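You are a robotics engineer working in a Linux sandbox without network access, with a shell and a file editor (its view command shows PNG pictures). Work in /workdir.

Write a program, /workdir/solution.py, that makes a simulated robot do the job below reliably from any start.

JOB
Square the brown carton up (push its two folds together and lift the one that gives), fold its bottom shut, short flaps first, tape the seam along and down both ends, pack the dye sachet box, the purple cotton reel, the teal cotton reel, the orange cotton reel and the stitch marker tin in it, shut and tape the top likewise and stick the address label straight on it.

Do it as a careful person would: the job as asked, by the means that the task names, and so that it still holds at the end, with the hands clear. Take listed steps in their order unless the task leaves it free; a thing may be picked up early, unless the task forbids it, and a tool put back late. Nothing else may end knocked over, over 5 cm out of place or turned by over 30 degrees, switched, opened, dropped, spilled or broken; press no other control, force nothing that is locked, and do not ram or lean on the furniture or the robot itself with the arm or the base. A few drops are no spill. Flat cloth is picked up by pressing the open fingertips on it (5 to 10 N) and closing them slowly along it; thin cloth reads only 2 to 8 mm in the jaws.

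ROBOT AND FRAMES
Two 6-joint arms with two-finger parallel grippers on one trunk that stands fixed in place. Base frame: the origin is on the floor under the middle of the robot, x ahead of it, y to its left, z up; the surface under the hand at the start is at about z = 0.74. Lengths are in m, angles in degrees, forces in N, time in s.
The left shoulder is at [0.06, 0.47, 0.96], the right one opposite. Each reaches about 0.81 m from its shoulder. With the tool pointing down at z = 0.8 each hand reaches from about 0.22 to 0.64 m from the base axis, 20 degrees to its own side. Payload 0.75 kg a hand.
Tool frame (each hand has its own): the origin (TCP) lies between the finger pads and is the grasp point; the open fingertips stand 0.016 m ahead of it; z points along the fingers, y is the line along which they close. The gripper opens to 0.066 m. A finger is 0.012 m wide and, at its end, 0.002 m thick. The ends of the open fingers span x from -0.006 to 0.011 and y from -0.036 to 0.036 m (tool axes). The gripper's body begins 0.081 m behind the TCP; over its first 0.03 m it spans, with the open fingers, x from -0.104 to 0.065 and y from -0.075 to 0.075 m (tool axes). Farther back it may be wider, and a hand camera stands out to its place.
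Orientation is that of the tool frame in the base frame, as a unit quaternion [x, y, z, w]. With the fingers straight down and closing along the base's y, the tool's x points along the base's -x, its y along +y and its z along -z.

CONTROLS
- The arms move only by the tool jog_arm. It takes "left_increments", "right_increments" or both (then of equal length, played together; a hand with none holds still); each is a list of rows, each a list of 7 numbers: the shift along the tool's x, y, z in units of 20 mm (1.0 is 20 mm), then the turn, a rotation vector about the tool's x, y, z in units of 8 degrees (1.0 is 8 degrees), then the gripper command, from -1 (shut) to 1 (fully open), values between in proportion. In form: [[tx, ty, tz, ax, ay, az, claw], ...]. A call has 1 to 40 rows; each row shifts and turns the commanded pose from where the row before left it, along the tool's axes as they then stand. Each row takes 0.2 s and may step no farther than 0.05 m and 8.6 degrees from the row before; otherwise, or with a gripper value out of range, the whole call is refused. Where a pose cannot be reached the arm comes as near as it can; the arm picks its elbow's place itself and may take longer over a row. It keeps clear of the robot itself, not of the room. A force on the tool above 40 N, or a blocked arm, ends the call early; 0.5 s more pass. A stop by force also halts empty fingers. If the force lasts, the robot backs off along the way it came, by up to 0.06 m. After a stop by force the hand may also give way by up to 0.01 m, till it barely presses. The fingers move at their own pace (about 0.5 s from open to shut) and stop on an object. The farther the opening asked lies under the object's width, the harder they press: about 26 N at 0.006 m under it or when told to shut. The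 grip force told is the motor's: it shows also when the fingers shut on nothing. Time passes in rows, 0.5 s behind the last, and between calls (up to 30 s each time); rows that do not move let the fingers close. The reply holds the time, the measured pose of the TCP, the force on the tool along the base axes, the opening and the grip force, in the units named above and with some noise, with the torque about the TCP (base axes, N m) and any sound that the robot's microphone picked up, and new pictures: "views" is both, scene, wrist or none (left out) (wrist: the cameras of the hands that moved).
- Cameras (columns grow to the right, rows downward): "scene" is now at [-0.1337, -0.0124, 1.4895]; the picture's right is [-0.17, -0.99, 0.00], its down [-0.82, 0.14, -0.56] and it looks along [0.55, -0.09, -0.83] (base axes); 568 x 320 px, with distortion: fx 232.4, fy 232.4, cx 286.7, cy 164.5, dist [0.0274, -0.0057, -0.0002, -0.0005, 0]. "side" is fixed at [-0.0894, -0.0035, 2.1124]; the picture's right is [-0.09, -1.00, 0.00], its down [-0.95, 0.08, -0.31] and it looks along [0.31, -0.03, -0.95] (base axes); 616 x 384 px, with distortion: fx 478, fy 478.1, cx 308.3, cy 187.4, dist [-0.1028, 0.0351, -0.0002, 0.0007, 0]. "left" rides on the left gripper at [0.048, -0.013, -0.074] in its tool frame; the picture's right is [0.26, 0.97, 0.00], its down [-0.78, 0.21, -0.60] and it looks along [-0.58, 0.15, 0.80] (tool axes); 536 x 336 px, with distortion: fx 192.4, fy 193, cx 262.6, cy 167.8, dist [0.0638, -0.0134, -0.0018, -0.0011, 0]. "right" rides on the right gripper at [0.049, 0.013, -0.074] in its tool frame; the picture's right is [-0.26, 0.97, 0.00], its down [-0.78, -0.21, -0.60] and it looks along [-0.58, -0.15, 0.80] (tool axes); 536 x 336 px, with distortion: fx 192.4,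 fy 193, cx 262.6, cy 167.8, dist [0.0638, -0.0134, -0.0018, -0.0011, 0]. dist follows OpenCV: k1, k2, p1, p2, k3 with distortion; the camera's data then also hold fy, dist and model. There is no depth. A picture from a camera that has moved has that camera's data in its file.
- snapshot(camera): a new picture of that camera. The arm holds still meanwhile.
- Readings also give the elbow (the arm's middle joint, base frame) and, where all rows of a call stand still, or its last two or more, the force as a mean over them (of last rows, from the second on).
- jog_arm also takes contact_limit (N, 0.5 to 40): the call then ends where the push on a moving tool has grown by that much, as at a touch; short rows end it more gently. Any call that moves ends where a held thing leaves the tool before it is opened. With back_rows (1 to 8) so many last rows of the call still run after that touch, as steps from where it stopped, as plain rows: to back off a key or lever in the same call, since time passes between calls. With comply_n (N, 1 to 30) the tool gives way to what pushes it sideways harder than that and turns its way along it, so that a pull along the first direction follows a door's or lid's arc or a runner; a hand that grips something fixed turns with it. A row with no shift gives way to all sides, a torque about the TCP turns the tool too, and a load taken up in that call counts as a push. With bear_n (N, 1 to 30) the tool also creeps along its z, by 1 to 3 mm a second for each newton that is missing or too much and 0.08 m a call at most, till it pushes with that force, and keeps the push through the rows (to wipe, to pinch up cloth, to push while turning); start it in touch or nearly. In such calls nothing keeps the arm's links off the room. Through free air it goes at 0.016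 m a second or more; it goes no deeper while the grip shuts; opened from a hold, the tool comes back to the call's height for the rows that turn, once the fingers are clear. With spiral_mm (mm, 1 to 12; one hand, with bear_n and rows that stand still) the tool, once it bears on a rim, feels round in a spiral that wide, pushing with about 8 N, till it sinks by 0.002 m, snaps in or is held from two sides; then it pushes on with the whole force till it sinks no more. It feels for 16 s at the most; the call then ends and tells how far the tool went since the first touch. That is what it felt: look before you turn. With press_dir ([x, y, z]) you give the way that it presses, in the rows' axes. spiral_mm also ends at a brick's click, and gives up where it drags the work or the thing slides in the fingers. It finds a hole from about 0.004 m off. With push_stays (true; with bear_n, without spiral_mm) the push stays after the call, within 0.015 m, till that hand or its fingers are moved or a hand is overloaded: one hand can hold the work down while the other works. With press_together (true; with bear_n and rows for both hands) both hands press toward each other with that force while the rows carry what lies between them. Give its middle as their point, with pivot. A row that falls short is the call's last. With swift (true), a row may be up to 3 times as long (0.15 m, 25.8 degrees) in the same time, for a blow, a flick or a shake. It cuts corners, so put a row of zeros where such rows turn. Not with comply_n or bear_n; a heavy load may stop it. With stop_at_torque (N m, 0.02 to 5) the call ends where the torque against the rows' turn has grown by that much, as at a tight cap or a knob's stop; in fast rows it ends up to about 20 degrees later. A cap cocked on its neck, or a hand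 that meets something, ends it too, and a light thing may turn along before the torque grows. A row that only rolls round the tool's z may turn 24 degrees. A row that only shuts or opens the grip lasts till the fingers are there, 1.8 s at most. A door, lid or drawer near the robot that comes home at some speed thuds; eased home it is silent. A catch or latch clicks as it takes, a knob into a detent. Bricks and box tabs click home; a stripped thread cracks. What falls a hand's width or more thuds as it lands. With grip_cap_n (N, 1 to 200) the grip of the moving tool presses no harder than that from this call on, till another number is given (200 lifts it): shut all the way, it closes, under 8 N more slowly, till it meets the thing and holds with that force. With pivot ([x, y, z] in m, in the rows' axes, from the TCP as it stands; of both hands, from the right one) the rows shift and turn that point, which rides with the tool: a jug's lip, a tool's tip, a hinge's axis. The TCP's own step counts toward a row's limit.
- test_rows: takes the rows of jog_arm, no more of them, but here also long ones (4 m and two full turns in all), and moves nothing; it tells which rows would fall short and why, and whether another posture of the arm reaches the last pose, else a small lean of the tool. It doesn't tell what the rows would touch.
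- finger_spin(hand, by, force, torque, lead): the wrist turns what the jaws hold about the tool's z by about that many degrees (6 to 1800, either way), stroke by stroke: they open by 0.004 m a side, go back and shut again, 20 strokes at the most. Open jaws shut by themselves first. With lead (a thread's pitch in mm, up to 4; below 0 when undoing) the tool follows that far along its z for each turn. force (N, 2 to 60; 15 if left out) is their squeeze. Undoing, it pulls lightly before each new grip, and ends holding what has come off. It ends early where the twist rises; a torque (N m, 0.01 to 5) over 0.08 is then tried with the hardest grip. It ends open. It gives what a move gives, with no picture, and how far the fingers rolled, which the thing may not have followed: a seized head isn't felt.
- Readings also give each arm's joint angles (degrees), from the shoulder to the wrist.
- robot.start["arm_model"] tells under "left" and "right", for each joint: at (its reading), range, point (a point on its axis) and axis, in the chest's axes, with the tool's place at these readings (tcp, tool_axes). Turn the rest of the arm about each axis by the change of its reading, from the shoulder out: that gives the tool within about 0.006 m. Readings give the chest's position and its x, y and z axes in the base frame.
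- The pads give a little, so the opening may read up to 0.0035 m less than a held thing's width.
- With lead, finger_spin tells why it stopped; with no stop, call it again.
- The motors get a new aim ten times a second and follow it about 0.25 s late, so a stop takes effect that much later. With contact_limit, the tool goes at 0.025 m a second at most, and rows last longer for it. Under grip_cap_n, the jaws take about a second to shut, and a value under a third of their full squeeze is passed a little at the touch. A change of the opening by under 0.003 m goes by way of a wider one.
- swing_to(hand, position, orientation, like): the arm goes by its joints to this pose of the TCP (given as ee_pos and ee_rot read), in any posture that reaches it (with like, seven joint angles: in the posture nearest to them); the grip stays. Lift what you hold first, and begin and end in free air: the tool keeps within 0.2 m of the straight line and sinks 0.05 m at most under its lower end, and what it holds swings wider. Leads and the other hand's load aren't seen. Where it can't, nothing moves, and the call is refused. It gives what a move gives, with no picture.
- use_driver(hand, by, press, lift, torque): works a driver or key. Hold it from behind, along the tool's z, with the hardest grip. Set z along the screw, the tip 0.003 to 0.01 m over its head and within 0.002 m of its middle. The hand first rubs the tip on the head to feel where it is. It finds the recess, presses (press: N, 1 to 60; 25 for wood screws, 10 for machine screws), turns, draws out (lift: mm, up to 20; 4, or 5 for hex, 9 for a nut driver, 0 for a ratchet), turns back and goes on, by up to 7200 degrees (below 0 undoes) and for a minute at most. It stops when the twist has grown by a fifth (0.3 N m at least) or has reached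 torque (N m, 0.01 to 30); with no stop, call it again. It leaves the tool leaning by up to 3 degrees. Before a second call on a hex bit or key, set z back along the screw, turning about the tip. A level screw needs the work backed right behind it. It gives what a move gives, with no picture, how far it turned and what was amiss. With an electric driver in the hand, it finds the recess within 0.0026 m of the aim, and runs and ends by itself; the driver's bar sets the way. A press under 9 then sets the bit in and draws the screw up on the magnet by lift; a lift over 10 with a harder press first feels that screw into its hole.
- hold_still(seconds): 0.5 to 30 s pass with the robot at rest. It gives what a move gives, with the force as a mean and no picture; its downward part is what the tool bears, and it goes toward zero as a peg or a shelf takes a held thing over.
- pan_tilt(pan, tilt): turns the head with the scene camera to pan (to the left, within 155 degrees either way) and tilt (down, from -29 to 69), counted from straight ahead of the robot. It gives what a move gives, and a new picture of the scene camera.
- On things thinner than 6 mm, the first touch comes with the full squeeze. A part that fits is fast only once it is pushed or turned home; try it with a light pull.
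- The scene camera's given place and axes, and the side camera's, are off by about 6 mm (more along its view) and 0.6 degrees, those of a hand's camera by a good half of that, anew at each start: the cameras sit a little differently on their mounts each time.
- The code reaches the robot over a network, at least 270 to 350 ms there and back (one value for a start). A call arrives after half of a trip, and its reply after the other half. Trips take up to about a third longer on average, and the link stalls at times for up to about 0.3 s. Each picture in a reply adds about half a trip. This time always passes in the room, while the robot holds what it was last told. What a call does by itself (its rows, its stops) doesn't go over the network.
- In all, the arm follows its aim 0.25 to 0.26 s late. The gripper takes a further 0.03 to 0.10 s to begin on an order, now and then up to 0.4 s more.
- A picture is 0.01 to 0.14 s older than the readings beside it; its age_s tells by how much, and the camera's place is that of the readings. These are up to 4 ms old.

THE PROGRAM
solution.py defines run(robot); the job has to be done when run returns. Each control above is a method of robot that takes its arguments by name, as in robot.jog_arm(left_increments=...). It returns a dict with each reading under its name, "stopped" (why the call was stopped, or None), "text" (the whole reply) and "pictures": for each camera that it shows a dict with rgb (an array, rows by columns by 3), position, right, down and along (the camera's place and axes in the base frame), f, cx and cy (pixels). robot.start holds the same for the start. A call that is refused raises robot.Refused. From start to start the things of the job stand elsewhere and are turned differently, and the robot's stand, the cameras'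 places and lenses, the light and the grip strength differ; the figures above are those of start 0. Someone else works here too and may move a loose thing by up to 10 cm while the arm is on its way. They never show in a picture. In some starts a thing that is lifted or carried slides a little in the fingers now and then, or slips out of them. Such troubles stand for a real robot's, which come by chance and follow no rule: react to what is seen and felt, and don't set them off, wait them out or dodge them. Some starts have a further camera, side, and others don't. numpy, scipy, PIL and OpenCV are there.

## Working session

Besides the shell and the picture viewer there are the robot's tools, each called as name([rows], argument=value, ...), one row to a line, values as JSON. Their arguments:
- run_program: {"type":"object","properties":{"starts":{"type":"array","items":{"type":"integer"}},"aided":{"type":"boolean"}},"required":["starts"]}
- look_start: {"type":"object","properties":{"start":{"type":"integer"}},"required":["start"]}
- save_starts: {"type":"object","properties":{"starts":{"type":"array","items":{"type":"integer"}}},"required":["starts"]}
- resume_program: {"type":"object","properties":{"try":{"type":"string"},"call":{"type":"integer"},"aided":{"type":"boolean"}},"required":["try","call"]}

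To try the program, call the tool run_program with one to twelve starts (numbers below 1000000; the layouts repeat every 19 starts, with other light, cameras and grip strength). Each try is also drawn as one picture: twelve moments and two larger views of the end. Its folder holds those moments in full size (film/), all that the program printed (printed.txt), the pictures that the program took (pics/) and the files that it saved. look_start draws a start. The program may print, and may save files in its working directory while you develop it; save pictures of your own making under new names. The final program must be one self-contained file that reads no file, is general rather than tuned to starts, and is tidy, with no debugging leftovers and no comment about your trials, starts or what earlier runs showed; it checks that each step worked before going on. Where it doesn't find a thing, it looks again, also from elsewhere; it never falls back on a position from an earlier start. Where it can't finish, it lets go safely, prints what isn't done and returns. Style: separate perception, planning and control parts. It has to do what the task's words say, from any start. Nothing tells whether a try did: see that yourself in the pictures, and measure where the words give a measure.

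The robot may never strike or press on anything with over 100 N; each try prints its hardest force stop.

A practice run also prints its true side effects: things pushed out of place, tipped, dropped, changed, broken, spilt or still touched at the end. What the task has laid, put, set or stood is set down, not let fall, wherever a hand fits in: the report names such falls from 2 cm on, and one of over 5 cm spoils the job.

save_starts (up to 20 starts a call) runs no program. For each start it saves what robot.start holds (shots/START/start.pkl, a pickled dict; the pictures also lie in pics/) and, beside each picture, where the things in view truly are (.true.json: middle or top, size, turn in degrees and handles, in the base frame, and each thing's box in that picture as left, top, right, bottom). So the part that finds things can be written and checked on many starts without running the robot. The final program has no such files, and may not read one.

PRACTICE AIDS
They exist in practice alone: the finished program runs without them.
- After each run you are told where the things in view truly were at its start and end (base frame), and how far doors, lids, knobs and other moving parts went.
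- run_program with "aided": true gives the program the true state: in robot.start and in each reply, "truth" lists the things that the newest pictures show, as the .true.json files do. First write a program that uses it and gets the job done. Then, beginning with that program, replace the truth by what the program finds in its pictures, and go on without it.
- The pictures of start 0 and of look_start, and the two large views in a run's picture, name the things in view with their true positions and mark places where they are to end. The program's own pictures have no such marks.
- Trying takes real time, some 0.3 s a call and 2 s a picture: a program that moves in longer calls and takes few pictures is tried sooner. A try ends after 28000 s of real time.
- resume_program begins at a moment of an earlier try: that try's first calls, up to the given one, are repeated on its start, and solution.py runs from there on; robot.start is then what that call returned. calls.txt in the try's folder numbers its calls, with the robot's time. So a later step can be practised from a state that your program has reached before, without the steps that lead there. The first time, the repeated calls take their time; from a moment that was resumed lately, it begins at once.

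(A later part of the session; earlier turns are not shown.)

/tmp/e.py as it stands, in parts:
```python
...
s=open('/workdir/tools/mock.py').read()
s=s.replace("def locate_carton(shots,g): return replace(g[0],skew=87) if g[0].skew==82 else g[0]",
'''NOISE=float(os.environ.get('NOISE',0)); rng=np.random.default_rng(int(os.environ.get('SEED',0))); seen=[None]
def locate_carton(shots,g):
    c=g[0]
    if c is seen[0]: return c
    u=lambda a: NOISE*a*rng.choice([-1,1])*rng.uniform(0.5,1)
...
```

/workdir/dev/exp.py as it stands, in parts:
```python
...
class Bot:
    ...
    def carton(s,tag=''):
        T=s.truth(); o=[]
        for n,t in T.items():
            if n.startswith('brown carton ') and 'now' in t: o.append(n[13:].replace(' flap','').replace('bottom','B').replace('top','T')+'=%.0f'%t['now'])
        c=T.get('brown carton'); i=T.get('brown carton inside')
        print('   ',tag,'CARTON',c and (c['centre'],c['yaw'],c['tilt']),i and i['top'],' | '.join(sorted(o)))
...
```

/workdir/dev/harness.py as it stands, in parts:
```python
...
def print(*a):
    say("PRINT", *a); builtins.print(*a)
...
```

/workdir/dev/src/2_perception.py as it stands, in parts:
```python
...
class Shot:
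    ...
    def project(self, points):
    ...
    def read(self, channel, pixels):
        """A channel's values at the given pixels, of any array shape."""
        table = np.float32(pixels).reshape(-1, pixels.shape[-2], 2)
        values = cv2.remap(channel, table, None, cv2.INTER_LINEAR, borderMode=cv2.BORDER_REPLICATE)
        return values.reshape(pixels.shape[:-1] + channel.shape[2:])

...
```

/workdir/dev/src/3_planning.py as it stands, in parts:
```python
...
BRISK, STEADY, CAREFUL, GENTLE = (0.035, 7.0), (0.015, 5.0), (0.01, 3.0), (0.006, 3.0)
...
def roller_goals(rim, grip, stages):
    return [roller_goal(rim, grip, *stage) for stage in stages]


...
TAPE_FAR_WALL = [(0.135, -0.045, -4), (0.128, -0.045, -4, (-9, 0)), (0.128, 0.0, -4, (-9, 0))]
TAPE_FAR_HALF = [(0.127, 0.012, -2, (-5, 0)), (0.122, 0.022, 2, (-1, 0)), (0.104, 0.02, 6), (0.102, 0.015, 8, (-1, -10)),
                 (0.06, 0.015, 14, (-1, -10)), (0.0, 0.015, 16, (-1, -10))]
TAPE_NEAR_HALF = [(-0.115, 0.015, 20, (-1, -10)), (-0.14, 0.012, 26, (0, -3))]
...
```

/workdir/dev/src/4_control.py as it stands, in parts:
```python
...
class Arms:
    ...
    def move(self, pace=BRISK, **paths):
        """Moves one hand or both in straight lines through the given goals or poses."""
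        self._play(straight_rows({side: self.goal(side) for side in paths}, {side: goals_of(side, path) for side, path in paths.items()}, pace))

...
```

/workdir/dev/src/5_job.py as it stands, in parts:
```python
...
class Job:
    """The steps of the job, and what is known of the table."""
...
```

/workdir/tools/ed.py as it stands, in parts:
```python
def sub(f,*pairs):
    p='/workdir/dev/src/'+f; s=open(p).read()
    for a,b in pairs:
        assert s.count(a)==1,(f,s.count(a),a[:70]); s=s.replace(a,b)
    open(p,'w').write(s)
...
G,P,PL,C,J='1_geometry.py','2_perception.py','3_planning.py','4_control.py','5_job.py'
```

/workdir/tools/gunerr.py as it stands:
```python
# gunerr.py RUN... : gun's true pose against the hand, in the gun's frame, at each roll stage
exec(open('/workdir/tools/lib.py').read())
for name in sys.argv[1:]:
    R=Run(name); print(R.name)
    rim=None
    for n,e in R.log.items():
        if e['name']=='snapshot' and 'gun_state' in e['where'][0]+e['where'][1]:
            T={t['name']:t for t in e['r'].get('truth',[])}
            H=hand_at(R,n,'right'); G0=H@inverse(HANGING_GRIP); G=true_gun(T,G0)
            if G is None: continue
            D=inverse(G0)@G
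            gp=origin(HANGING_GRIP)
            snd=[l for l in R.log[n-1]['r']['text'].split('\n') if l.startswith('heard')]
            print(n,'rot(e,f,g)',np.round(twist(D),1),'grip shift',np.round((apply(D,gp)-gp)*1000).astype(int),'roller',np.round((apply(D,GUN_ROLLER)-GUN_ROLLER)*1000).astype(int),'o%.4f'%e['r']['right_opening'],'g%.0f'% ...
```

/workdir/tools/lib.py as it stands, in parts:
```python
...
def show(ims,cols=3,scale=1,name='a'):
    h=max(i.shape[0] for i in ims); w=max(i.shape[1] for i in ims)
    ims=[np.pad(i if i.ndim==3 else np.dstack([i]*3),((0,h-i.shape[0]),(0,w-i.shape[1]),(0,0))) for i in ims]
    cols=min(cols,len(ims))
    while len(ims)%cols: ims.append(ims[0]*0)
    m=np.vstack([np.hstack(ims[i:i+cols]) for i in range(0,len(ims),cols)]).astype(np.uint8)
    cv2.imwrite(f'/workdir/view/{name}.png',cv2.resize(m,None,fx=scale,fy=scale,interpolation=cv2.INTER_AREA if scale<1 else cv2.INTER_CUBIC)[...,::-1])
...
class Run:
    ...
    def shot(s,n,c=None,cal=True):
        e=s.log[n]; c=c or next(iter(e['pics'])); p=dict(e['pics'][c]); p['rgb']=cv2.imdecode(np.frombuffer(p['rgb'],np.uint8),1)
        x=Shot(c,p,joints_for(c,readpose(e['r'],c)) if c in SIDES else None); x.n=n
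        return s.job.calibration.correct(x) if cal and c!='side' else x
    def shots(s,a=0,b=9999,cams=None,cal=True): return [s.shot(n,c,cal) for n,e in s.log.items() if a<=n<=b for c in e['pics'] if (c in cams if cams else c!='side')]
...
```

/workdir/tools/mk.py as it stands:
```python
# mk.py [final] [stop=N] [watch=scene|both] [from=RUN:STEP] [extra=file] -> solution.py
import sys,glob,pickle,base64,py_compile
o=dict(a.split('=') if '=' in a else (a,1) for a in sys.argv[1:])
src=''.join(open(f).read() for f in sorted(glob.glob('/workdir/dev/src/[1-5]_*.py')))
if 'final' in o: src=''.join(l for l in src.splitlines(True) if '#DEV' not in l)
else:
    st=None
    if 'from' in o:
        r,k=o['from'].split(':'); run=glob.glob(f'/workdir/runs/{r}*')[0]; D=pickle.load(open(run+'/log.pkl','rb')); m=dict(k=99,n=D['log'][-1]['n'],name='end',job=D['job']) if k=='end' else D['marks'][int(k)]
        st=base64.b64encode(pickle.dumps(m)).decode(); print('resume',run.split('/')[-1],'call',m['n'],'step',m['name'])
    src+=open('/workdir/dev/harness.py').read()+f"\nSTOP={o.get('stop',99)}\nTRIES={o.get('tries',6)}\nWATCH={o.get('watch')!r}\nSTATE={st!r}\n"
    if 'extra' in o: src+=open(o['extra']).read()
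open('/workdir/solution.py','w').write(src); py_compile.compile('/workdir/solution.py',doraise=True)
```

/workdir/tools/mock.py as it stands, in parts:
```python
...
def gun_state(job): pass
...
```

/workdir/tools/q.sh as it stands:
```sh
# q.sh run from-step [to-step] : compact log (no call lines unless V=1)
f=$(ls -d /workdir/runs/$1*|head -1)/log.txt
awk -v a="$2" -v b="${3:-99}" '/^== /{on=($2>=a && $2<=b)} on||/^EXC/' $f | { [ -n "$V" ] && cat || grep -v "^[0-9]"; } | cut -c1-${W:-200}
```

View /workdir/view/a.png

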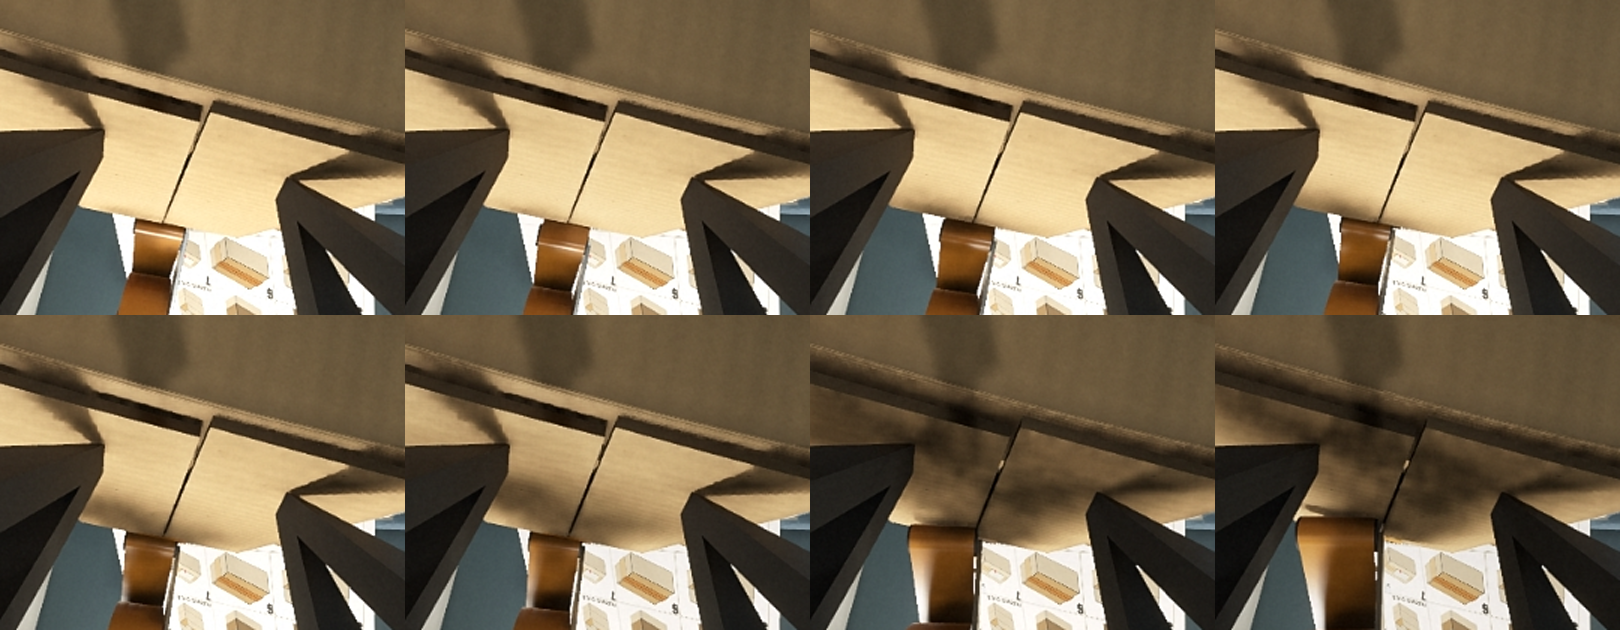

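```bash
cd /workdir; cat tools/ed.py; python3 - <<'E'
exec(open('/workdir/tools/ed.py').read())
sub(PL,("""TAPE_FAR_HALF = [(0.127, 0.012, -2, (-5, 0)), (0.122, 0.022, 2, (-1, 0)), (0.104, 0.02, 6), (0.102, 0.015, 8, (-1, -10)),
                 (0.06, 0.015, 14, (-1, -10)), (0.0, 0.015, 16, (-1, -10))]""",
"""TAPE_FAR_HALF = [(0.127, 0.012, -2, (-5, 0)), (0.122, 0.024, 0, (-1, 0)), (0.086, 0.024, 4), (0.084, 0.015, 6, (-1, -10)),
                 (0.05, 0.015, 12, (-1, -10)), (0.0, 0.015, 15, (-1, -10))]"""))
E
cat > dev/x_fine.py <<'E'
def _roll(self, stages, pace=GENTLE):
    parts = [stages]
    if stages is TAPE_FAR_WALL: parts = [stages[:2]] + [[(0.128, z, -4, (-9, 0))] for z in (-0.037, -0.028, -0.015, 0)]
    if stages is TAPE_FAR_HALF: parts = [stages[:3], stages[3:4], stages[4:]]
    for part in parts:
        self.arms.sounds.clear()
        self.arms.move(pace, right=roller_goals(self.carton.rim, self.gun_grip, part))
        gun_state(self)
Job.roll = _roll
E
python3 tools/mk.py tries=1 from=078_start6:15 stop=16 extra=dev/x_fine.py
```

```text
def sub(f,*pairs):
    p='/workdir/dev/src/'+f; s=open(p).read()
    for a,b in pairs:
        assert s.count(a)==1,(f,s.count(a),a[:70]); s=s.replace(a,b)
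    open(p,'w').write(s)
def between(f,a,b,new):
    p='/workdir/dev/src/'+f; s=open(p).read(); assert s.count(a)==1,(f,s.count(a),a); i=s.index(a); j=s.index(b,i) if b else len(s)
    open(p,'w').write(s[:i]+new+s[j:])
G,P,PL,C,J='1_geometry.py','2_perception.py','3_planning.py','4_control.py','5_job.py'
resume 078_start6 call 360 step tape the top
```

resume_program(try="078_start6", call=360, aided=true)

```text
start 6: the program ran to its end; ended at 966 s after 63 calls; force stops 0; side effects: none; picture: runs/080_start6/film.png
truly, at the start (base frame, m): dye sachet box middle [0.313, 0.285, 0.755], turned -116.0 degrees; brown carton inside top [0.254, -0.166, 0.818], turned -92.0 degrees; purple cotton reel middle [0.429, 0.284, 0.761], turned -66.0 degrees; teal cotton reel middle [0.257, 0.033, 0.761], turned 114.0 degrees; orange cotton reel middle [0.341, 0.02, 0.761], turned 35.0 degrees; stitch marker tin middle [0.298, 0.162, 0.753], turned 166.0 degrees; address label middle [0.47, 0.099, 0.815], turned -81.0 degrees; brown carton left wall middle [0.3, -0.133, 0.748], turned to 2.0 degrees (shut 90.0, open 0.0); brown carton left top flap middle [0.385, -0.136, 0.748], turned to 0.0 degrees (shut 90.0, open 0.0); label feeder middle [0.496, 0.103, 0.777], turned -81.0 degrees; brown carton front top flap middle [0.387, -0.172, 0.742], turned to 0.0 degrees (shut 90.0, open 0.0); brown carton left bottom flap middle [0.215, -0.13, 0.748], turned to 0.0 degrees (shut 90.0, open 0.0); brown carton front bottom flap middle [0.21, -0.165, 0.742], turned to 0.0 degrees (shut 90.0, open 0.0); leaflet middle [0.601, -0.2, 0.873], turned -86.0 degrees; brown carton back wall middle [0.293, -0.318, 0.751], turned to 178.0 degrees (shut 90.0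, open 0.0); brown carton back top flap middle [0.382, -0.321, 0.751], turned to 0.0 degrees (shut 90.0, open 0.0)
truly, at the end (base frame, m): brown carton middle [0.389, -0.034, 0.792], turned -43.0 degrees; teal cotton reel middle [0.362, -0.096, 0.767], turned -116.0 degrees; stitch marker tin middle [0.358, -0.071, 0.801], turned -103.0 degrees; address label middle [0.47, 0.099, 0.815], turned -81.0 degrees; brown carton right wall middle [0.42, -0.169, 0.792], turned to 87.5 degrees (shut 90.0, open 0.0); brown carton left wall middle [0.257, -0.017, 0.792], turned to 87.5 degrees (shut 90.0, open 0.0); brown carton right top flap middle [0.392, -0.145, 0.83], turned to 104.3 degrees (shut 90.0, open 0.0); brown carton left top flap middle [0.285, -0.041, 0.83], turned to 104.3 degrees (shut 90.0, open 0.0); leaflet middle [0.601, -0.2, 0.873], turned -86.0 degrees; brown carton right bottom flap middle [0.391, -0.144, 0.745], turned to 89.7 degrees (shut 90.0, open 0.0); brown carton back top flap middle [0.314, -0.123, 0.843], turned to 90.4 degrees (shut 90.0, open 0.0); brown carton front top flap middle [0.362, -0.062, 0.843], turned to 90.7 degrees (shut 90.0, open 0.0); brown carton back wall middle [0.288, -0.151, 0.792], turned to 92.5 degrees (shut 90.0, open 0.0); label feeder middle [0.496, 0.103, 0.777], turned -81.0 degrees; red tape gun middle [0.424, -0.593, 0.769], turned -7.0 degrees
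truly, parts that move: brown carton left wall turns from 90 (shut) to 0 (open) degrees: 2 at the start, 2 to 87.5 on the way, 87.5 at the end; brown carton left top flap turns from 90 (shut) to 0 (open) degrees: 0 at the start, 0 to 104.4 on the way, 104.3 at the end; brown carton front top flap turns from 90 (shut) to 0 (open) degrees: 0 at the start, 0 to 90.7 on the way, 90.7 at the end; brown carton left bottom flap turns from 90 (shut) to 0 (open) degrees: 0 at the start, 0 to 0 on the way, 0 at the end; brown carton front bottom flap turns from 90 (shut) to 0 (open) degrees: 0 at the start, 0 to 0 on the way, 0 at the end; brown carton back wall turns from 90 (shut) to 0 (open) degrees: 178 at the start, 92.5 to 178 on the way, 92.5 at the end; brown carton back top flap turns from 90 (shut) to 0 (open) degrees: 0 at the start, 0 to 90.7 on the way, 90.4 at the end; brown carton right top flap turns from 90 (shut) to 0 (open) degrees: 104.4 at the start, 104.3 to 104.4 on the way, 104.3 at the end
```

```bash
cd /workdir; W=150 tools/q.sh 080_start6 15 15 | grep -v "lane\|confirm in\|before in\|None 0\|TEXT heard" | tail -24; python3 tools/gunerr.py 080_start6 | cut -c1-150
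```

```text
== 15 tape the top (call 360)
    tape gun ([0.421, -0.583], -1) 0.85
    tape gun ([0.423, -0.585], -2) 0.64
   >> roller [149 -21 -45] believed [145   0 -38] lean -2 []
      gun fit [-0.0089 -0.0002 -0.0069  0.1005  3.5214  0.0692] [58, 45] 0.8640776699029126
   >> roller [136  -4 -53] believed [109   2 -48] lean 1 ['rip']
   >> roller [136  -4 -46] believed [109   2 -42] lean 1 ['snap', 'rip']
   >> roller [132  -4 -36] believed [108   2 -32] lean 0 ['rip']
   >> roller [133  -6 -24] believed [108   2 -20] lean 0 []
   >> roller [133  -2  -8] believed [108   2  -5] lean 0 ['rip']
   >> roller [107  -4  20] believed [87  1 20] lean 8 []
   >> roller [105  -7  15] believed [85  3 15] lean 11 ['rip']
   >> roller [ 26 -10  15] believed [ 6  1 12] lean 20 ['rip', 'rip', 'rip']
   >> roller [-135   -4    6] believed [-144   -1    4] lean 26 ['rip', 'rip', 'rip', 'rip']
   >> roller [-121   -1  -54] believed [-112    4  -39] lean 52 ['rip', 'snap', 'rip']
   >> roller [-125   -4  -53] believed [-110    6  -41] lean 34 ['rip', 'snap']
   >> roller [-165   -5   39] believed [-149    3   47] lean 28 []
    tape gun ([0.425, -0.587], -6) 0.86
   carton [ 0.3389 -0.0886  0.792 ] -42.7 90.2 [90. 90. 90. 90.]
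   tape [1. 1. 1.]
080_start6
376 rot(e,f,g) [ 2.1 -2.9 -0.2] grip shift [ 8  5 12] roller [ 7  4 20] o0.0217 g27 
380 rot(e,f,g) [-2.6 -3.6  6.3] grip shift [ 8  5 13] roller [ 9 27 26] o0.0223 g27 rip
382 rot(e,f,g) [-2.5 -3.4  6.4] grip shift [ 7  5 13] roller [ 8 27 26] o0.0223 g27 snap, rip
384 rot(e,f,g) [-2.4 -3.6  5.6] grip shift [ 7  5 13] roller [ 9 24 26] o0.0223 g27 rip
386 rot(e,f,g) [-4.4 -3.7  5.8] grip shift [ 8  5 13] roller [ 9 26 27] o0.0223 g27 
388 rot(e,f,g) [ 0.1 -3.3  6. ] grip shift [ 7  5 12] roller [ 9 25 24] o0.0223 g27 rip
390 rot(e,f,g) [-1.1 -3.5  4.2] grip shift [ 8  5 12] roller [ 9 20 24] o0.0220 g27 
392 rot(e,f,g) [-3.6 -4.7  4.4] grip shift [ 9  4 12] roller [ 9 20 30] o0.0220 g27 rip
394 rot(e,f,g) [-2.5 -5.8  4.3] grip shift [10  4 11] roller [10 20 31] o0.0220 g27 rip, rip, rip
399 rot(e,f,g) [-0.8 -4.1  1.3] grip shift [10  4  8] roller [10  9 22] o0.0217 g27 rip, rip, rip, rip
401 rot(e,f,g) [ 0.5 -5.1 -5.7] grip shift [13  2  8] roller [  8 -17  25] o0.0223 g27 rip, snap, rip
403 rot(e,f,g) [ 3.1 -6.5 -6.7] grip shift [13  4  9] roller [  6 -19  28] o0.0226 g27 rip, snap
405 rot(e,f,g) [ 3.5 -6.3 -5.9] grip shift [11  4  9] roller [  4 -17  27] o0.0223 g28 
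```

```bash
cd /workdir; V=1 W=170 tools/q.sh 078_start2 15 15 | grep -B7 -A2 "TEXT stopped"; echo ---- 4; W=170 tools/q.sh 078_start4 1 9 | grep -v "lane\|confirm in\|TEXT heard\|>> roller\|None 0" | head -70
```

```text
   tape [0.37 0.1  1.  ]
    tape gun ([0.395, -0.5], 14) 0.69
616 t1442 take_gun:2288 jog_ | r [ 0.347 -0.528  0.804] e[ 1  1 -7] r0.7
    tape gun ([0.397, -0.499], 14) 0.46
618 t1445 take_gun:2290 jog_ | r [ 0.345 -0.529  0.773] e[ 0  1 -8] r0.3
619 t1447 take_gun:2291 jog_ | r [ 0.344 -0.529  0.755] e[-2  1 -6] r0.2
620 t1448 take:2107 jog_ | r [ 0.344 -0.524  0.755] e[-1  6 -6] r0.7 o0.0539
    TEXT stopped in row 1 (right hand): the force on the tool passed its limit at 40 N (the readings are from after the stop); the commanded pose is now the measured one
621 t1449 take:2107 swin | l [0.233 0.06  0.884] e[0 0 0] r0.3
622 t1450 take:2107 swin | r [ 0.344 -0.524  0.756] e[0 0 0] r0.2 o0.0549
---- 4
== 1 square the carton (call 43)
   pick purple cotton reel 0 4 left
    purple cotton reel ([0.318, 0.003], 0) 0.95
    purple cotton reel ([0.318, 0.003], 0) 0.90
    purple cotton reel ([0.556, 0.195], 0) 0.92
   pick teal cotton reel 0 4 left
    teal cotton reel ([0.271, 0.077], 0) 0.91
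    teal cotton reel ([0.27, 0.076], 0) 0.89
    teal cotton reel ([0.571, 0.288], 0) 0.90
   pick orange cotton reel 0 2.5 left
    orange cotton reel ([0.4, 0.018], 0) 0.90
    orange cotton reel ([0.4, 0.018], 0) 0.87
    orange cotton reel ([0.433, 0.168], 0) 0.88
   carton [ 0.3614 -0.2799  0.7461] -72.6 2.4 [0. 0. 0. 0.]
      before in 1.000 around 0.00
      touch r 0.1
   carton [ 0.3405 -0.2507  0.7459] -91.6 2.2 [0. 0. 0. 0.]
      before in 1.000 around 0.00
      touch l 3.2 r 2.8
   carton [ 0.3312 -0.2388  0.7542] -91.6 8.6 [0. 0. 0. 0.]
PRINT Trying again: the carton did not stay square.
   @ square:2218
   carton [ 0.3392 -0.2398  0.7461] -90.1 2.3 [0. 0. 0. 0.]
   carton [ 0.3391 -0.2396  0.7462] -90.2 2.4 [0. 0. 0. 0.]
      before in 1.000 around 0.00
      touch l -1.4 r 2.4
   carton [ 0.3461 -0.1761  0.8167] -90.6 79.5 [0. 0. 0. 0.]
== 2 stand it on its top (call 160)
      before in 0.998 around 0.10
   carton [0.3046 0.001  0.8665] -87.1 81.1 [1. 1. 0. 1.]
== 3 fold the bottom's short flaps (call 174)
      before in 1.000 around 0.09
   carton [ 0.3541 -0.0939  0.8665] -40.0 90.4 [-0. 98. -1. 98.]
== 4 fold the bottom's long flaps (call 189)
      before in 0.999 around 0.12
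   carton [ 0.359  -0.0927  0.8665] -39.9 86.1 [45. 98. 47. 98.]
== 5 tape the bottom (call 203)
    tape gun ([0.466, -0.598], 2) 0.82
    tape gun ([0.468, -0.599], 1) 0.76
      before in 1.000 around 0.13
      gun fit [-0.0043 -0.0005 -0.0047  0.0969 -0.3994 -0.0111] [46, 38] 0.9880952380952381
    tape gun ([0.468, -0.601], 2) 0.82
   carton [ 0.3604 -0.0956  0.8665] -38.8 86.2 [90. 90. 90. 90.]
   tape [1. 1. 1.]
== 6 turn the carton upright (call 253)
      before in 1.000 around 0.14
   carton [ 0.3102 -0.0006  0.792 ] -89.7 85.6 [-3.  1.  1.  1.]
== 7 open the top wide (call 270)
      before in 0.931 around 0.02
PRINT Trying again: the carton is not where it was.
   @ spread_long_flaps:2278 bend_long_flaps:2267 expect:2072
   carton [0.306 0.001 0.792] -90.1 88.1 [0. 4. 7. 1.]
      before in 0.982 around 0.11
   carton [0.2728 0.0016 0.792 ] -89.4 87.8 [-37.   6. -49.   2.]
== 8 pack the dye sachet box (call 300)
   pick dye sachet box -16 3.5 left
    dye sachet box ([0.388, 0.246], 80) 0.80
    dye sachet box ([0.389, 0.246], 80) 0.78
    [('dye sa', [95, -107, -679], 0)]
== 9 pack the purple cotton reel (call 317)
   pick purple cotton reel -20 4 left
    purple cotton reel ([0.554, 0.198], 0) 0.87
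    purple cotton reel ([0.554, 0.198], 0) 0.76
    [('purple', [24, -166, -579], 0)]
EXC Failure the carton is not to be seen as it should be @ take_stock:2022 observe_carton:2089
```

```bash
cd /workdir; V=1 W=200 tools/q.sh 078_start4 6 7 | head -34; echo ---- 5;  W=170 tools/q.sh 078_start5 0 9 | grep -v "lane\|confirm in\|TEXT heard\|None 0\|cotton reel\|marker tin" | head -60
```

```text
== 6 turn the carton upright (call 253)
255 t592 approach:1956 jog_ | l [0.233 0.002 0.915] e[-3 -2 -1] r0.4 | r [ 0.486 -0.195  0.919] e[2 0 3] r0.3
256 t594 approach:1957 jog_ | l [ 0.246 -0.007  0.867] e[-2 -1  1] r0.4 | r [ 0.475 -0.186  0.869] e[2 0 3] r0.2
257 t595 approach:1958 jog_ | l [ 0.248 -0.006  0.869] e[ 0 -1  3] r0.4 | r [ 0.474 -0.186  0.864] e[ 1  0 -2] r0.3
258 t596 approach:1958 jog_ | l [ 0.248 -0.005  0.863] e[ 0  1 -3] r0.3
259 t598 approach:1958 jog_ | l [ 0.247 -0.006  0.866] e[-1 -1  0] r0.4 | r [ 0.473 -0.186  0.87 ] e[1 0 4] r0.7
      before in 1.000 around 0.14
261 t602 turn_over:2224 jog_ | l [ 0.26  -0.017  0.888] e[ 0 -3  2] r1.0 F[-8  4 -7] T0.36 | r [ 0.459 -0.17   0.891] e[-2  6  4] r0.4 F[10 -3 -6] T0.61
262 t611 turn_over:2225 jog_ | l [0.329 0.125 0.976] e[-11  -4  -4] r124.4 F[-2  6  3] T0.06 | r [ 0.333 -0.128  0.976] e[-7  1 -4] r124.5 F[ 2 -6 -1] T0.17
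263 t617 turn_over:2225 jog_ | l [0.333 0.126 0.975] e[-7 -3 -5] r1.3 F[3 3 0] T0.26 | r [ 0.331 -0.128  0.976] e[-9  1 -4] r1.3 F[ 2 -4 -1] T0.08
264 t620 turn_over:2228 jog_ | l [0.307 0.128 0.833] e[-3 -1  3] r0.3 F[-1  8  7] T0.24 | r [ 0.306 -0.13   0.838] e[-4 -1  8] r0.4 F[ 0 -7  8] T0.53
265 t626 turn_over:2229 jog_ | l [0.307 0.179 0.873] e[-3  5 -3] r1.3 | r [ 0.306 -0.179  0.876] e[-4 -5  0] r0.5
266 t627 look_at:2094 jog_ | l [0.308 0.179 0.873] e[-2  5 -3] r1.1 | r [ 0.305 -0.179  0.876] e[-5 -5  0] r0.7
      confirm in 0.956 around 0.21 124 0.84
   carton [ 0.3102 -0.0006  0.792 ] -89.7 85.6 [-3.  1.  1.  1.]
    teal cotton reel None 0.16
    orange cotton reel None 0.33
== 7 open the top wide (call 270)
272 t643 approach:1956 jog_ | l [0.246 0.003 0.975] e[ 0 -3  1] r0.4 o0.0000 | r [ 0.376 -0.007  0.979] e[2 0 5] r0.2 o0.0000
273 t645 approach:1957 jog_ | l [0.245 0.003 0.922] e[-1 -2  1] r0.3 o0.0000 | r [ 0.377 -0.006  0.925] e[3 0 3] r0.4 o0.0000
274 t646 approach:1958 jog_ | r [ 0.372 -0.006  0.925] e[-2  1  3] r0.7 o0.0000
275 t648 approach:1958 jog_ | r [ 0.375 -0.008  0.919] e[ 1 -1 -3] r0.3 o0.0000
276 t649 approach:1958 jog_ | r [ 0.375 -0.007  0.921] e[ 1  0 -1] r0.4 o0.0000
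      before in 0.931 around 0.02
PRINT Trying again: the carton is not where it was.
   @ spread_long_flaps:2278 bend_long_flaps:2267 expect:2072
278 t651 let_go:1969 jog_ | l [0.245 0.004 0.92 ] e[-1 -2 -2] r0.4 o0.0499
279 t653 let_go:1969 jog_ | r [ 0.374 -0.005  0.922] e[0 1 0] r0.4 o0.0496
280 t656 let_go:1973 jog_ | l [0.241 0.01  1.017] e[-2 -2  1] r0.3 o0.0499
281 t658 let_go:1973 jog_ | r [ 0.377 -0.013  1.016] e[1 0 1] r0.3 o0.0499
284 t670 look_at:2094 jog_ | l [0.298 0.578 1.059] e[-2 -2 -1] r0.5 | r [ 0.3   -0.581  1.063] e[ 0 -1  3] r0.2
      confirm in 0.995 around 0.19 114 0.82
   carton [0.306 0.001 0.792] -90.1 88.1 [0. 4. 7. 1.]
    teal cotton reel None 0.05
---- 5
== 0 look round (call 0)
    leaflet ([0.514, -0.321], -1) 0.85
    address label ([0.459, 0.108], 24) 0.85
    tape gun ([0.447, -0.667], 19) 0.88
    dye sachet box ([0.293, 0.183], -92) 0.65
   stations (array([ 0.2752, -0.2633]), -83) (array([ 0.325, -0.19 ]), -90) (array([ 0.3 , -0.01]), -90) (array([ 0.325, -0.095]), -42) (array([ 0.34 , -0.075]), -42)
== 1 square the carton (call 43)
   carton [ 0.2834 -0.3373  0.7459] -83.0 2.2 [0. 0. 0. 0.]
      before in 1.000 around 0.00
      touch r 0.0
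   carton [ 0.3243 -0.2667  0.7457] -87.3 2.0 [0. 0. 0. 0.]
      before in 1.000 around 0.00
      touch l 1.9 r -1.5
   carton [ 0.3239 -0.2578  0.7456] -86.3 2.0 [0. 0. 0. 0.]
PRINT Trying again: the carton did not stay square.
   @ square:2218
   carton [ 0.3224 -0.2579  0.7457] -86.3 2.1 [0. 0. 0. 0.]
   carton [ 0.3224 -0.2579  0.7457] -86.3 2.1 [0. 0. 0. 0.]
      before in 1.000 around 0.00
      touch r -3.1
   carton [ 0.3308 -0.2674  0.7457] -87.8 2.1 [0. 0. 0. 0.]
      before in 1.000 around 0.00
      touch l 1.8 r -1.5
   carton [ 0.3288 -0.2057  0.817 ] -88.4 80.6 [0. 0. 0. 0.]
== 2 stand it on its top (call 203)
      before in 0.999 around 0.13
   carton [ 0.3015 -0.0099  0.8665] -90.0 87.8 [0. 1. 2. 1.]
== 3 fold the bottom's short flaps (call 218)
      before in 0.999 around 0.03
    TEXT stopped in row 5 (right hand): the held thing left the tool; the commanded pose is now the measured one
    TEXT stopped (right hand): the held thing left the tool; the commanded pose is now the measured one
    TEXT stopped (left hand): the held thing left the tool; the commanded pose is now the measured one
PRINT Trying again: stopped in row 5 (right hand): the held thing left the tool.
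   @ <lambda>:1919 fold_short_flaps:2254 move:1787
   carton [ 0.3019 -0.0166  0.8665] -91.9 86.4 [ 1. 98.  1. 98.]
      before in 0.999 around 0.06
   carton [ 0.3226 -0.0953  0.8665] -42.3 88.3 [-0. 98.  2. 98.]
== 4 fold the bottom's long flaps (call 251)
      before in 1.000 around 0.11
   carton [ 0.3278 -0.0925  0.8665] -41.6 86.8 [45. 98. 48. 98.]
== 5 tape the bottom (call 263)
    tape gun ([0.444, -0.669], 18) 0.81
    tape gun ([0.445, -0.669], 16) 0.67
      before in 0.998 around 0.14
   >> roller [137  51 -42] believed [146  -2 -37] lean -1 []
      gun fit [ -0.0016   0.       0.0026   0.1446 -12.6677   0.0033] [52, 36] 0.75
   >> roller [122   1 -16] believed [114   0  -2] lean 1 ['rip', 'rip']
   >> roller [ 47 -51  19] believed [ 9 -2 13] lean 30 ['rip', 'rip', 'rip']
   >> roller [-158 -102   17] believed [-142    0    6] lean 24 ['snap']
PRINT Trying again: the right arm cannot reach [0.13 0.08 1.01].
   @ tape:2304 lay_tape:2327 roll:2298
    tape gun ([0.452, -0.671], 16) 0.83
   carton [ 0.3278 -0.0928  0.8665] -43.4 87.5 [90. 90. 90. 90.]
   tape [0.   0.08 1.  ]
    tape gun ([0.452, -0.671], 16) 0.83
    tape gun ([0.452, -0.672], 15) 0.66
      before in 0.999 around 0.08
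   >> roller [137  41 -44] believed [146  -2 -37] lean -2 []
      gun fit [ -0.0038   0.0001   0.0006   0.1106 -10.7478   0.0774] [58, 40] 0.7959183673469388
   >> roller [123   0 -12] believed [115   0  -1] lean 1 ['rip']
```

```bash
cd /workdir; cat tools/v.py | head -30; python3 - <<'E'
exec(open('/workdir/tools/lib.py').read())
R=Run('078_start4')
for n in (260,267,268,269):
    T={t['name']:t for t in R.log[n]['r'].get('truth',[])}
    print(n,{k[13:]:(t.get('centre') or t.get('top'),t.get('tilt')) for k,t in T.items() if k in('brown carton','brown carton inside','brown carton left wall','brown carton right wall')})
show([s.rgb for s in R.shots(260,269)],2)
E
```

```text
# v.py run first last [cams|none] [n] : log lines and a montage
exec(open('/workdir/tools/lib.py').read())
a=sys.argv[1:]; R=Run(a[0]); lo=int(a[1]) if len(a)>1 else 0; hi=int(a[2]) if len(a)>2 else 9999
on=lo==0
for l in open(R.dir+'/log.txt'):
    w=l.split(' ')[0]
    if w.isdigit(): on=lo<=int(w)<=hi
    if (on and not(" snap " in l and len(a)>3) and not (os.environ.get("Q") and l[0].isdigit())) or l.startswith('EXC'): print(l.rstrip()[:200])
cams=a[3].split(',') if len(a)>3 else ['none']
S=R.shots(lo,hi,cams); N=int(a[4]) if len(a)>4 else 12
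if len(S)>N: S=[S[i] for i in np.linspace(0,len(S)-1,N).round().astype(int)]
ims=[]
for s in S:
    im=s.rgb
    if s.name in('scene','side'):
        P=np.array([0.36,-0.1,0.85]); u=s.project(P); k=200/(s.focal[0]/length(s.eye-P)*0.36)
        im=cv2.warpAffine(im,np.array([[k,0,200-u[0]*k],[0,k,130-u[1]*k]]),(400,260),flags=cv2.INTER_CUBIC)
    else: im=cv2.resize(im,(400,251),interpolation=cv2.INTER_AREA)
    im=im.copy(); cv2.putText(im,f'{s.n} {s.name}',(3,14),0,0.5,(255,255,0),1); ims.append(im)
if ims: show(ims,4 if len(ims)>6 else 3)
260 {'': ([0.308, -0.159, 0.866], 90), 'inside': ([0.357, -0.101, 0.911], None), 'right wall': ([0.445, -0.175, 0.866], None), 'left wall': ([0.274, -0.031, 0.866], None)}
267 {'': ([0.353, -0.002, 0.895], 180), 'inside': ([0.398, -0.003, 0.819], None), 'left wall': ([0.356, 0.107, 0.818], None), 'right wall': ([0.35, -0.117, 0.818], None)}
268 {'': ([0.353, -0.002, 0.895], 180), 'inside': ([0.398, -0.003, 0.819], None), 'left wall': ([0.356, 0.107, 0.818], None), 'right wall': ([0.35, -0.117, 0.818], None)}
269 {'': ([0.353, -0.002, 0.895], 180), 'inside': ([0.398, -0.003, 0.819], None), 'left wall': ([0.356, 0.107, 0.818], None), 'right wall': ([0.35, -0.117, 0.818], None)}
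```

View /workdir/view/a.png

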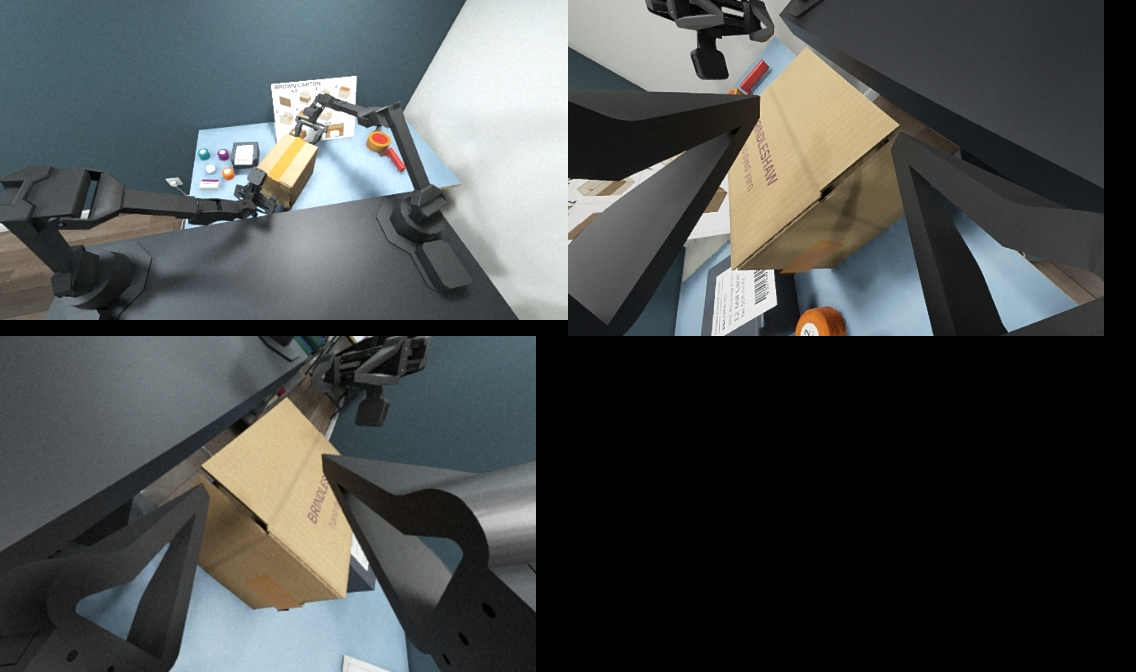

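```bash
cd /workdir; cat > dev/x_fine.py <<'E'
CALL_ROWS = 9
E
python3 tools/mk.py tries=1 from=078_start4:6 stop=7 watch=scene extra=dev/x_fine.py
```

```text
resume 078_start4 call 253 step turn the carton upright
```

resume_program(try="078_start4", call=253, aided=true)

```text
start 4: the program ran to its end; ended at 635 s after 24 calls; force stops 1, the hardest at 40 N; side effects: yarn carton is still touched; yarn carton left is still touched; yarn carton left top is still touched; picture: runs/081_start4/film.png
truly, at the start (base frame, m): dye sachet box middle [0.397, 0.239, 0.755], turned -101.0 degrees; brown carton inside top [0.294, -0.227, 0.818], turned -73.0 degrees; purple cotton reel middle [0.323, -0.002, 0.761], turned -87.0 degrees; teal cotton reel middle [0.276, 0.072, 0.761], turned -81.0 degrees; orange cotton reel middle [0.405, 0.013, 0.761], turned -78.0 degrees; stitch marker tin middle [0.485, 0.241, 0.753], turned 11.0 degrees; address label middle [0.497, 0.077, 0.815], turned -97.0 degrees; brown carton left wall middle [0.327, -0.181, 0.748], turned to 2.0 degrees (shut 90.0, open 0.0); brown carton left top flap middle [0.408, -0.157, 0.748], turned to 0.0 degrees (shut 90.0, open 0.0); brown carton front top flap middle [0.422, -0.189, 0.742], turned to 0.0 degrees (shut 90.0, open 0.0); label feeder middle [0.523, 0.073, 0.777], turned -97.0 degrees; brown carton left bottom flap middle [0.245, -0.205, 0.748], turned to 0.0 degrees (shut 90.0, open 0.0); brown carton front bottom flap middle [0.251, -0.24, 0.742], turned to 0.0 degrees (shut 90.0, open 0.0); brown carton back wall middle [0.379, -0.358, 0.751], turned to 178.0 degrees (shut 90.0, open 0.0); brown carton back top flap middle [0.465, -0.333, 0.751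], turned to 0.0 degrees (shut 90.0, open 0.0); brown carton back bottom flap middle [0.294, -0.384, 0.751], turned to 0.0 degrees (shut 90.0, open 0.0)
truly, at the end (base frame, m): brown carton middle [0.199, -0.001, 0.817], turned -89.0 degrees; dye sachet box middle [0.397, 0.239, 0.755], turned -101.0 degrees; brown carton inside top [0.212, -0.001, 0.905], turned -89.0 degrees; purple cotton reel middle [0.563, 0.184, 0.761], turned -132.0 degrees; teal cotton reel middle [0.583, 0.278, 0.761], turned -35.0 degrees; orange cotton reel middle [0.44, 0.16, 0.761], turned -124.0 degrees; stitch marker tin middle [0.485, 0.241, 0.753], turned 11.0 degrees; address label middle [0.497, 0.077, 0.815], turned -97.0 degrees; brown carton left top flap middle [0.311, 0.11, 0.825], turned to 0.5 degrees (shut 90.0, open 0.0); brown carton right top flap middle [0.316, -0.114, 0.824], turned to -0.7 degrees (shut 90.0, open 0.0); brown carton right wall middle [0.249, -0.115, 0.877], turned to 87.4 degrees (shut 90.0, open 0.0); brown carton left wall middle [0.244, 0.109, 0.878], turned to 87.4 degrees (shut 90.0, open 0.0); brown carton right bottom flap middle [0.219, -0.078, 0.903], turned to 101.9 degrees (shut 90.0, open 0.0); brown carton left bottom flap middle [0.214, 0.071, 0.9], turned to 101.9 degrees (shut 90.0, open 0.0); brown carton back top flap middle [0.364, -0.004, 0.882], turned to 0.2 degrees (shut 90.0, open 0.0); brown carton back wall middle [0.295, -0.005, 0.938], turned to 92.6 degrees (shut 90.0, open 0.0)
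truly, parts that move: brown carton left wall turns from 90 (shut) to 0 (open) degrees: 2 at the start, 2 to 135 on the way, 87.4 at the end; brown carton left top flap turns from 90 (shut) to 0 (open) degrees: 0 at the start, 0 to 1 on the way, 0.5 at the end; brown carton front top flap turns from 90 (shut) to 0 (open) degrees: 0 at the start, -1.3 to 7.4 on the way, 2.6 at the end; brown carton left bottom flap turns from 90 (shut) to 0 (open) degrees: 0 at the start, 0 to 172 on the way, 101.9 at the end; brown carton front bottom flap turns from 90 (shut) to 0 (open) degrees: 0 at the start, -1.8 to 90.7 on the way, 90.4 at the end; brown carton back wall turns from 90 (shut) to 0 (open) degrees: 178 at the start, 45 to 178 on the way, 92.6 at the end; brown carton back top flap turns from 90 (shut) to 0 (open) degrees: 0 at the start, -1.1 to 2.5 on the way, 0.2 at the end; brown carton back bottom flap turns from 90 (shut) to 0 (open) degrees: 0 at the start, -1.5 to 90.7 on the way, 90.4 at the end
```

```bash
cd /workdir; V=1 W=190 tools/q.sh 081_start4 6 7 | grep "turn_over\|TRUE" | sed 's/ B.*//' | tail -32; python3 - <<'E'
exec(open('/workdir/tools/lib.py').read())
R=Run('081_start4'); ns=[n for n,e in R.log.items() if 'turn_over' in e['where'][0] and e['pics']]
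ims=[]
for n in ns[:12]:
    s=R.shot(n,'scene'); u=s.project(np.array([0.34,-0.03,0.93])); k=1.9
    im=cv2.warpAffine(s.rgb,np.array([[k,0,170-u[0]*k],[0,k,130-u[1]*k]]),(340,260),flags=cv2.INTER_CUBIC); cv2.putText(im,str(n),(3,14),0,0.5,(255,255,0),1); ims.append(im)
show(ims,4)
E
```

```text
      TRUE in [0.357, -0.101, 0.911] yaw -40.0 tilt 90 bB=91 bW=93 fB=90 lB=104 lW=87
264 t605 turn_over:2224 jog_ | l [ 0.26  -0.015  0.872] e[  1  -1 -14] r1.0 F[-6  2 -6] T0.30 | r [ 0.459 -0.169  0.875] e[ -2   7 -11] r0.4 F[20  1 -6] T0.57
      TRUE in [0.354, -0.099, 0.917] yaw -38.0 tilt 90 bB=91 bW=93 fB=90 lB=104 lW=87
265 t606 turn_over:2224 jog_ | l [ 0.26  -0.015  0.887] e[ 0 -1  1] r1.2 F[-6  4 -7] T0.40 | r [ 0.458 -0.169  0.89 ] e[-3  7  4] r0.2 F[10 -4 -6] T0.55
      TRUE in [0.353, -0.099, 0.931] yaw -38.0 tilt 90 bB=91 bW=93 fB=90 lB=104 lW=87
266 t610 turn_over:2225 jog_ | l [0.267 0.014 0.972] e[ -73 -115   -8] r166.8 F[-4 -8 -3] T0.26 | r [ 0.44  -0.166  0.973] e[100 -37  -7] r166.2 F[21  2 -2] T0.19
      TRUE in [0.348, -0.082, 1.015] yaw -46.0 tilt 90 bB=91 bW=93 fB=90 lB=104 lW=87
267 t612 turn_over:2225 jog_ | l [0.317 0.109 0.985] e[-23 -20   5] r177.1 F[-9 11 -2] T0.22 | r [ 0.359 -0.14   0.988] e[ 19 -11   8] r177.6 F[11  0 -1] T0.13
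      TRUE in [0.335, -0.02, 1.032] yaw -80.0 tilt 90 bB=91 bW=93 fB=90 lB=104 lW=87 rB=104
268 t615 turn_over:2225 jog_ | l [0.332 0.127 0.979] e[-8 -2 -1] r179.3 F[1 4 4] T0.31 | r [ 0.335 -0.127  0.983] e[-5  2  3] r179.5 F[ 1 -5  3] T0.37
      TRUE in [0.319, -0.001, 0.943] yaw -89.0 bB=91 bW=93 fB=90 lB=102 lW=87 rB=102
269 t618 turn_over:2225 jog_ | l [0.33  0.126 0.976] e[-10  -3  -4] r144.7 F[-2  7  4] T0.36 | r [ 0.335 -0.127  0.978] e[-5  2 -2] r144.5 F[ 0 -6  2] T0.29
      TRUE in [0.304, -0.002, 0.936] yaw -89.0 bB=90 bW=93 fB=90 fT=7 lB=102 lW=87 rB=102
270 t621 turn_over:2225 jog_ | l [0.329 0.126 0.975] e[-11  -3  -5] r99.6 F[0 6 3] T0.16 | r [ 0.334 -0.127  0.976] e[-6  2 -4] r99.4 F[-3 -6  2] T0.36
      TRUE in [0.285, -0.002, 0.911] yaw -90.0 bB=90 bW=93 fB=90 lB=102 lW=87 rB=102
271 t624 turn_over:2225 jog_ | l [0.328 0.125 0.974] e[-12  -4  -6] r54.7 F[0 5 0] T0.11 | r [ 0.332 -0.126  0.977] e[-8  3 -3] r55.1 F[ 2 -4  0] T0.21
      TRUE in [0.249, -0.001, 0.942] yaw -89.0 bB=90 bW=93 fB=90 lB=102 lW=87 rB=102
272 t627 turn_over:2225 jog_ | l [0.327 0.124 0.974] e[-13  -5  -6] r14.6 F[2 4 1] T0.17 | r [ 0.332 -0.126  0.977] e[-8  3 -3] r14.7 F[ 2 -4 -1] T0.27
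      TRUE in [0.244, -0.001, 1.001] yaw -87.0 tilt 68 bB=90 bW=93 fB=90 lB=102 lW=87 rB=102
273 t628 turn_over:2225 jog_ | l [0.328 0.125 0.974] e[-12  -4  -6] r1.7 F[0 4 1] T0.17 | r [ 0.332 -0.126  0.977] e[-8  3 -3] r1.1 F[-1 -6  1] T0.15
      TRUE in [0.253, -0.001, 1.021] yaw -87.0 tilt 81 bB=90 bW=93 fB=90 lB=102 lW=87 rB=102
274 t631 turn_over:2228 jog_ | l [0.309 0.13  0.894] e[-1  0 64] r1.4 F[-5 16  7] T0.70 | r [ 0.309 -0.128  0.895] e[-1  1 64] r1.5 F[ -3 -13   4] T0.58
      TRUE in [0.216, 0.002, 0.903] yaw -90.0 bB=90 bW=93 fB=90 fT=7 lB=102 lW=87 rB=102
275 t633 turn_over:2228 jog_ | l [0.31  0.13  0.873] e[ 0  0 42] r0.4 F[ 2 -2 -6] T0.22 | r [ 0.312 -0.13   0.875] e[ 2 -1 44] r0.8 F[ 0  1 -7] T0.25
      TRUE in [0.212, -0.001, 0.905] yaw -89.0 bB=90 bW=93 fB=90 fT=3 lB=102 lW=87 rB=102
276 t634 turn_over:2228 swin | l [0.31  0.129 0.873] e[0 0 0] r0.2
277 t635 turn_over:2228 swin | r [ 0.312 -0.131  0.875] e[0 0 0] r0.0
EXC Failure stopped in row 3 (left hand): the force on the tool passed its limit at 40 N (the readings are from after the stop) @ turn_upright:2242 turn_over:2228 move:1787 _play:1871 _recov
```

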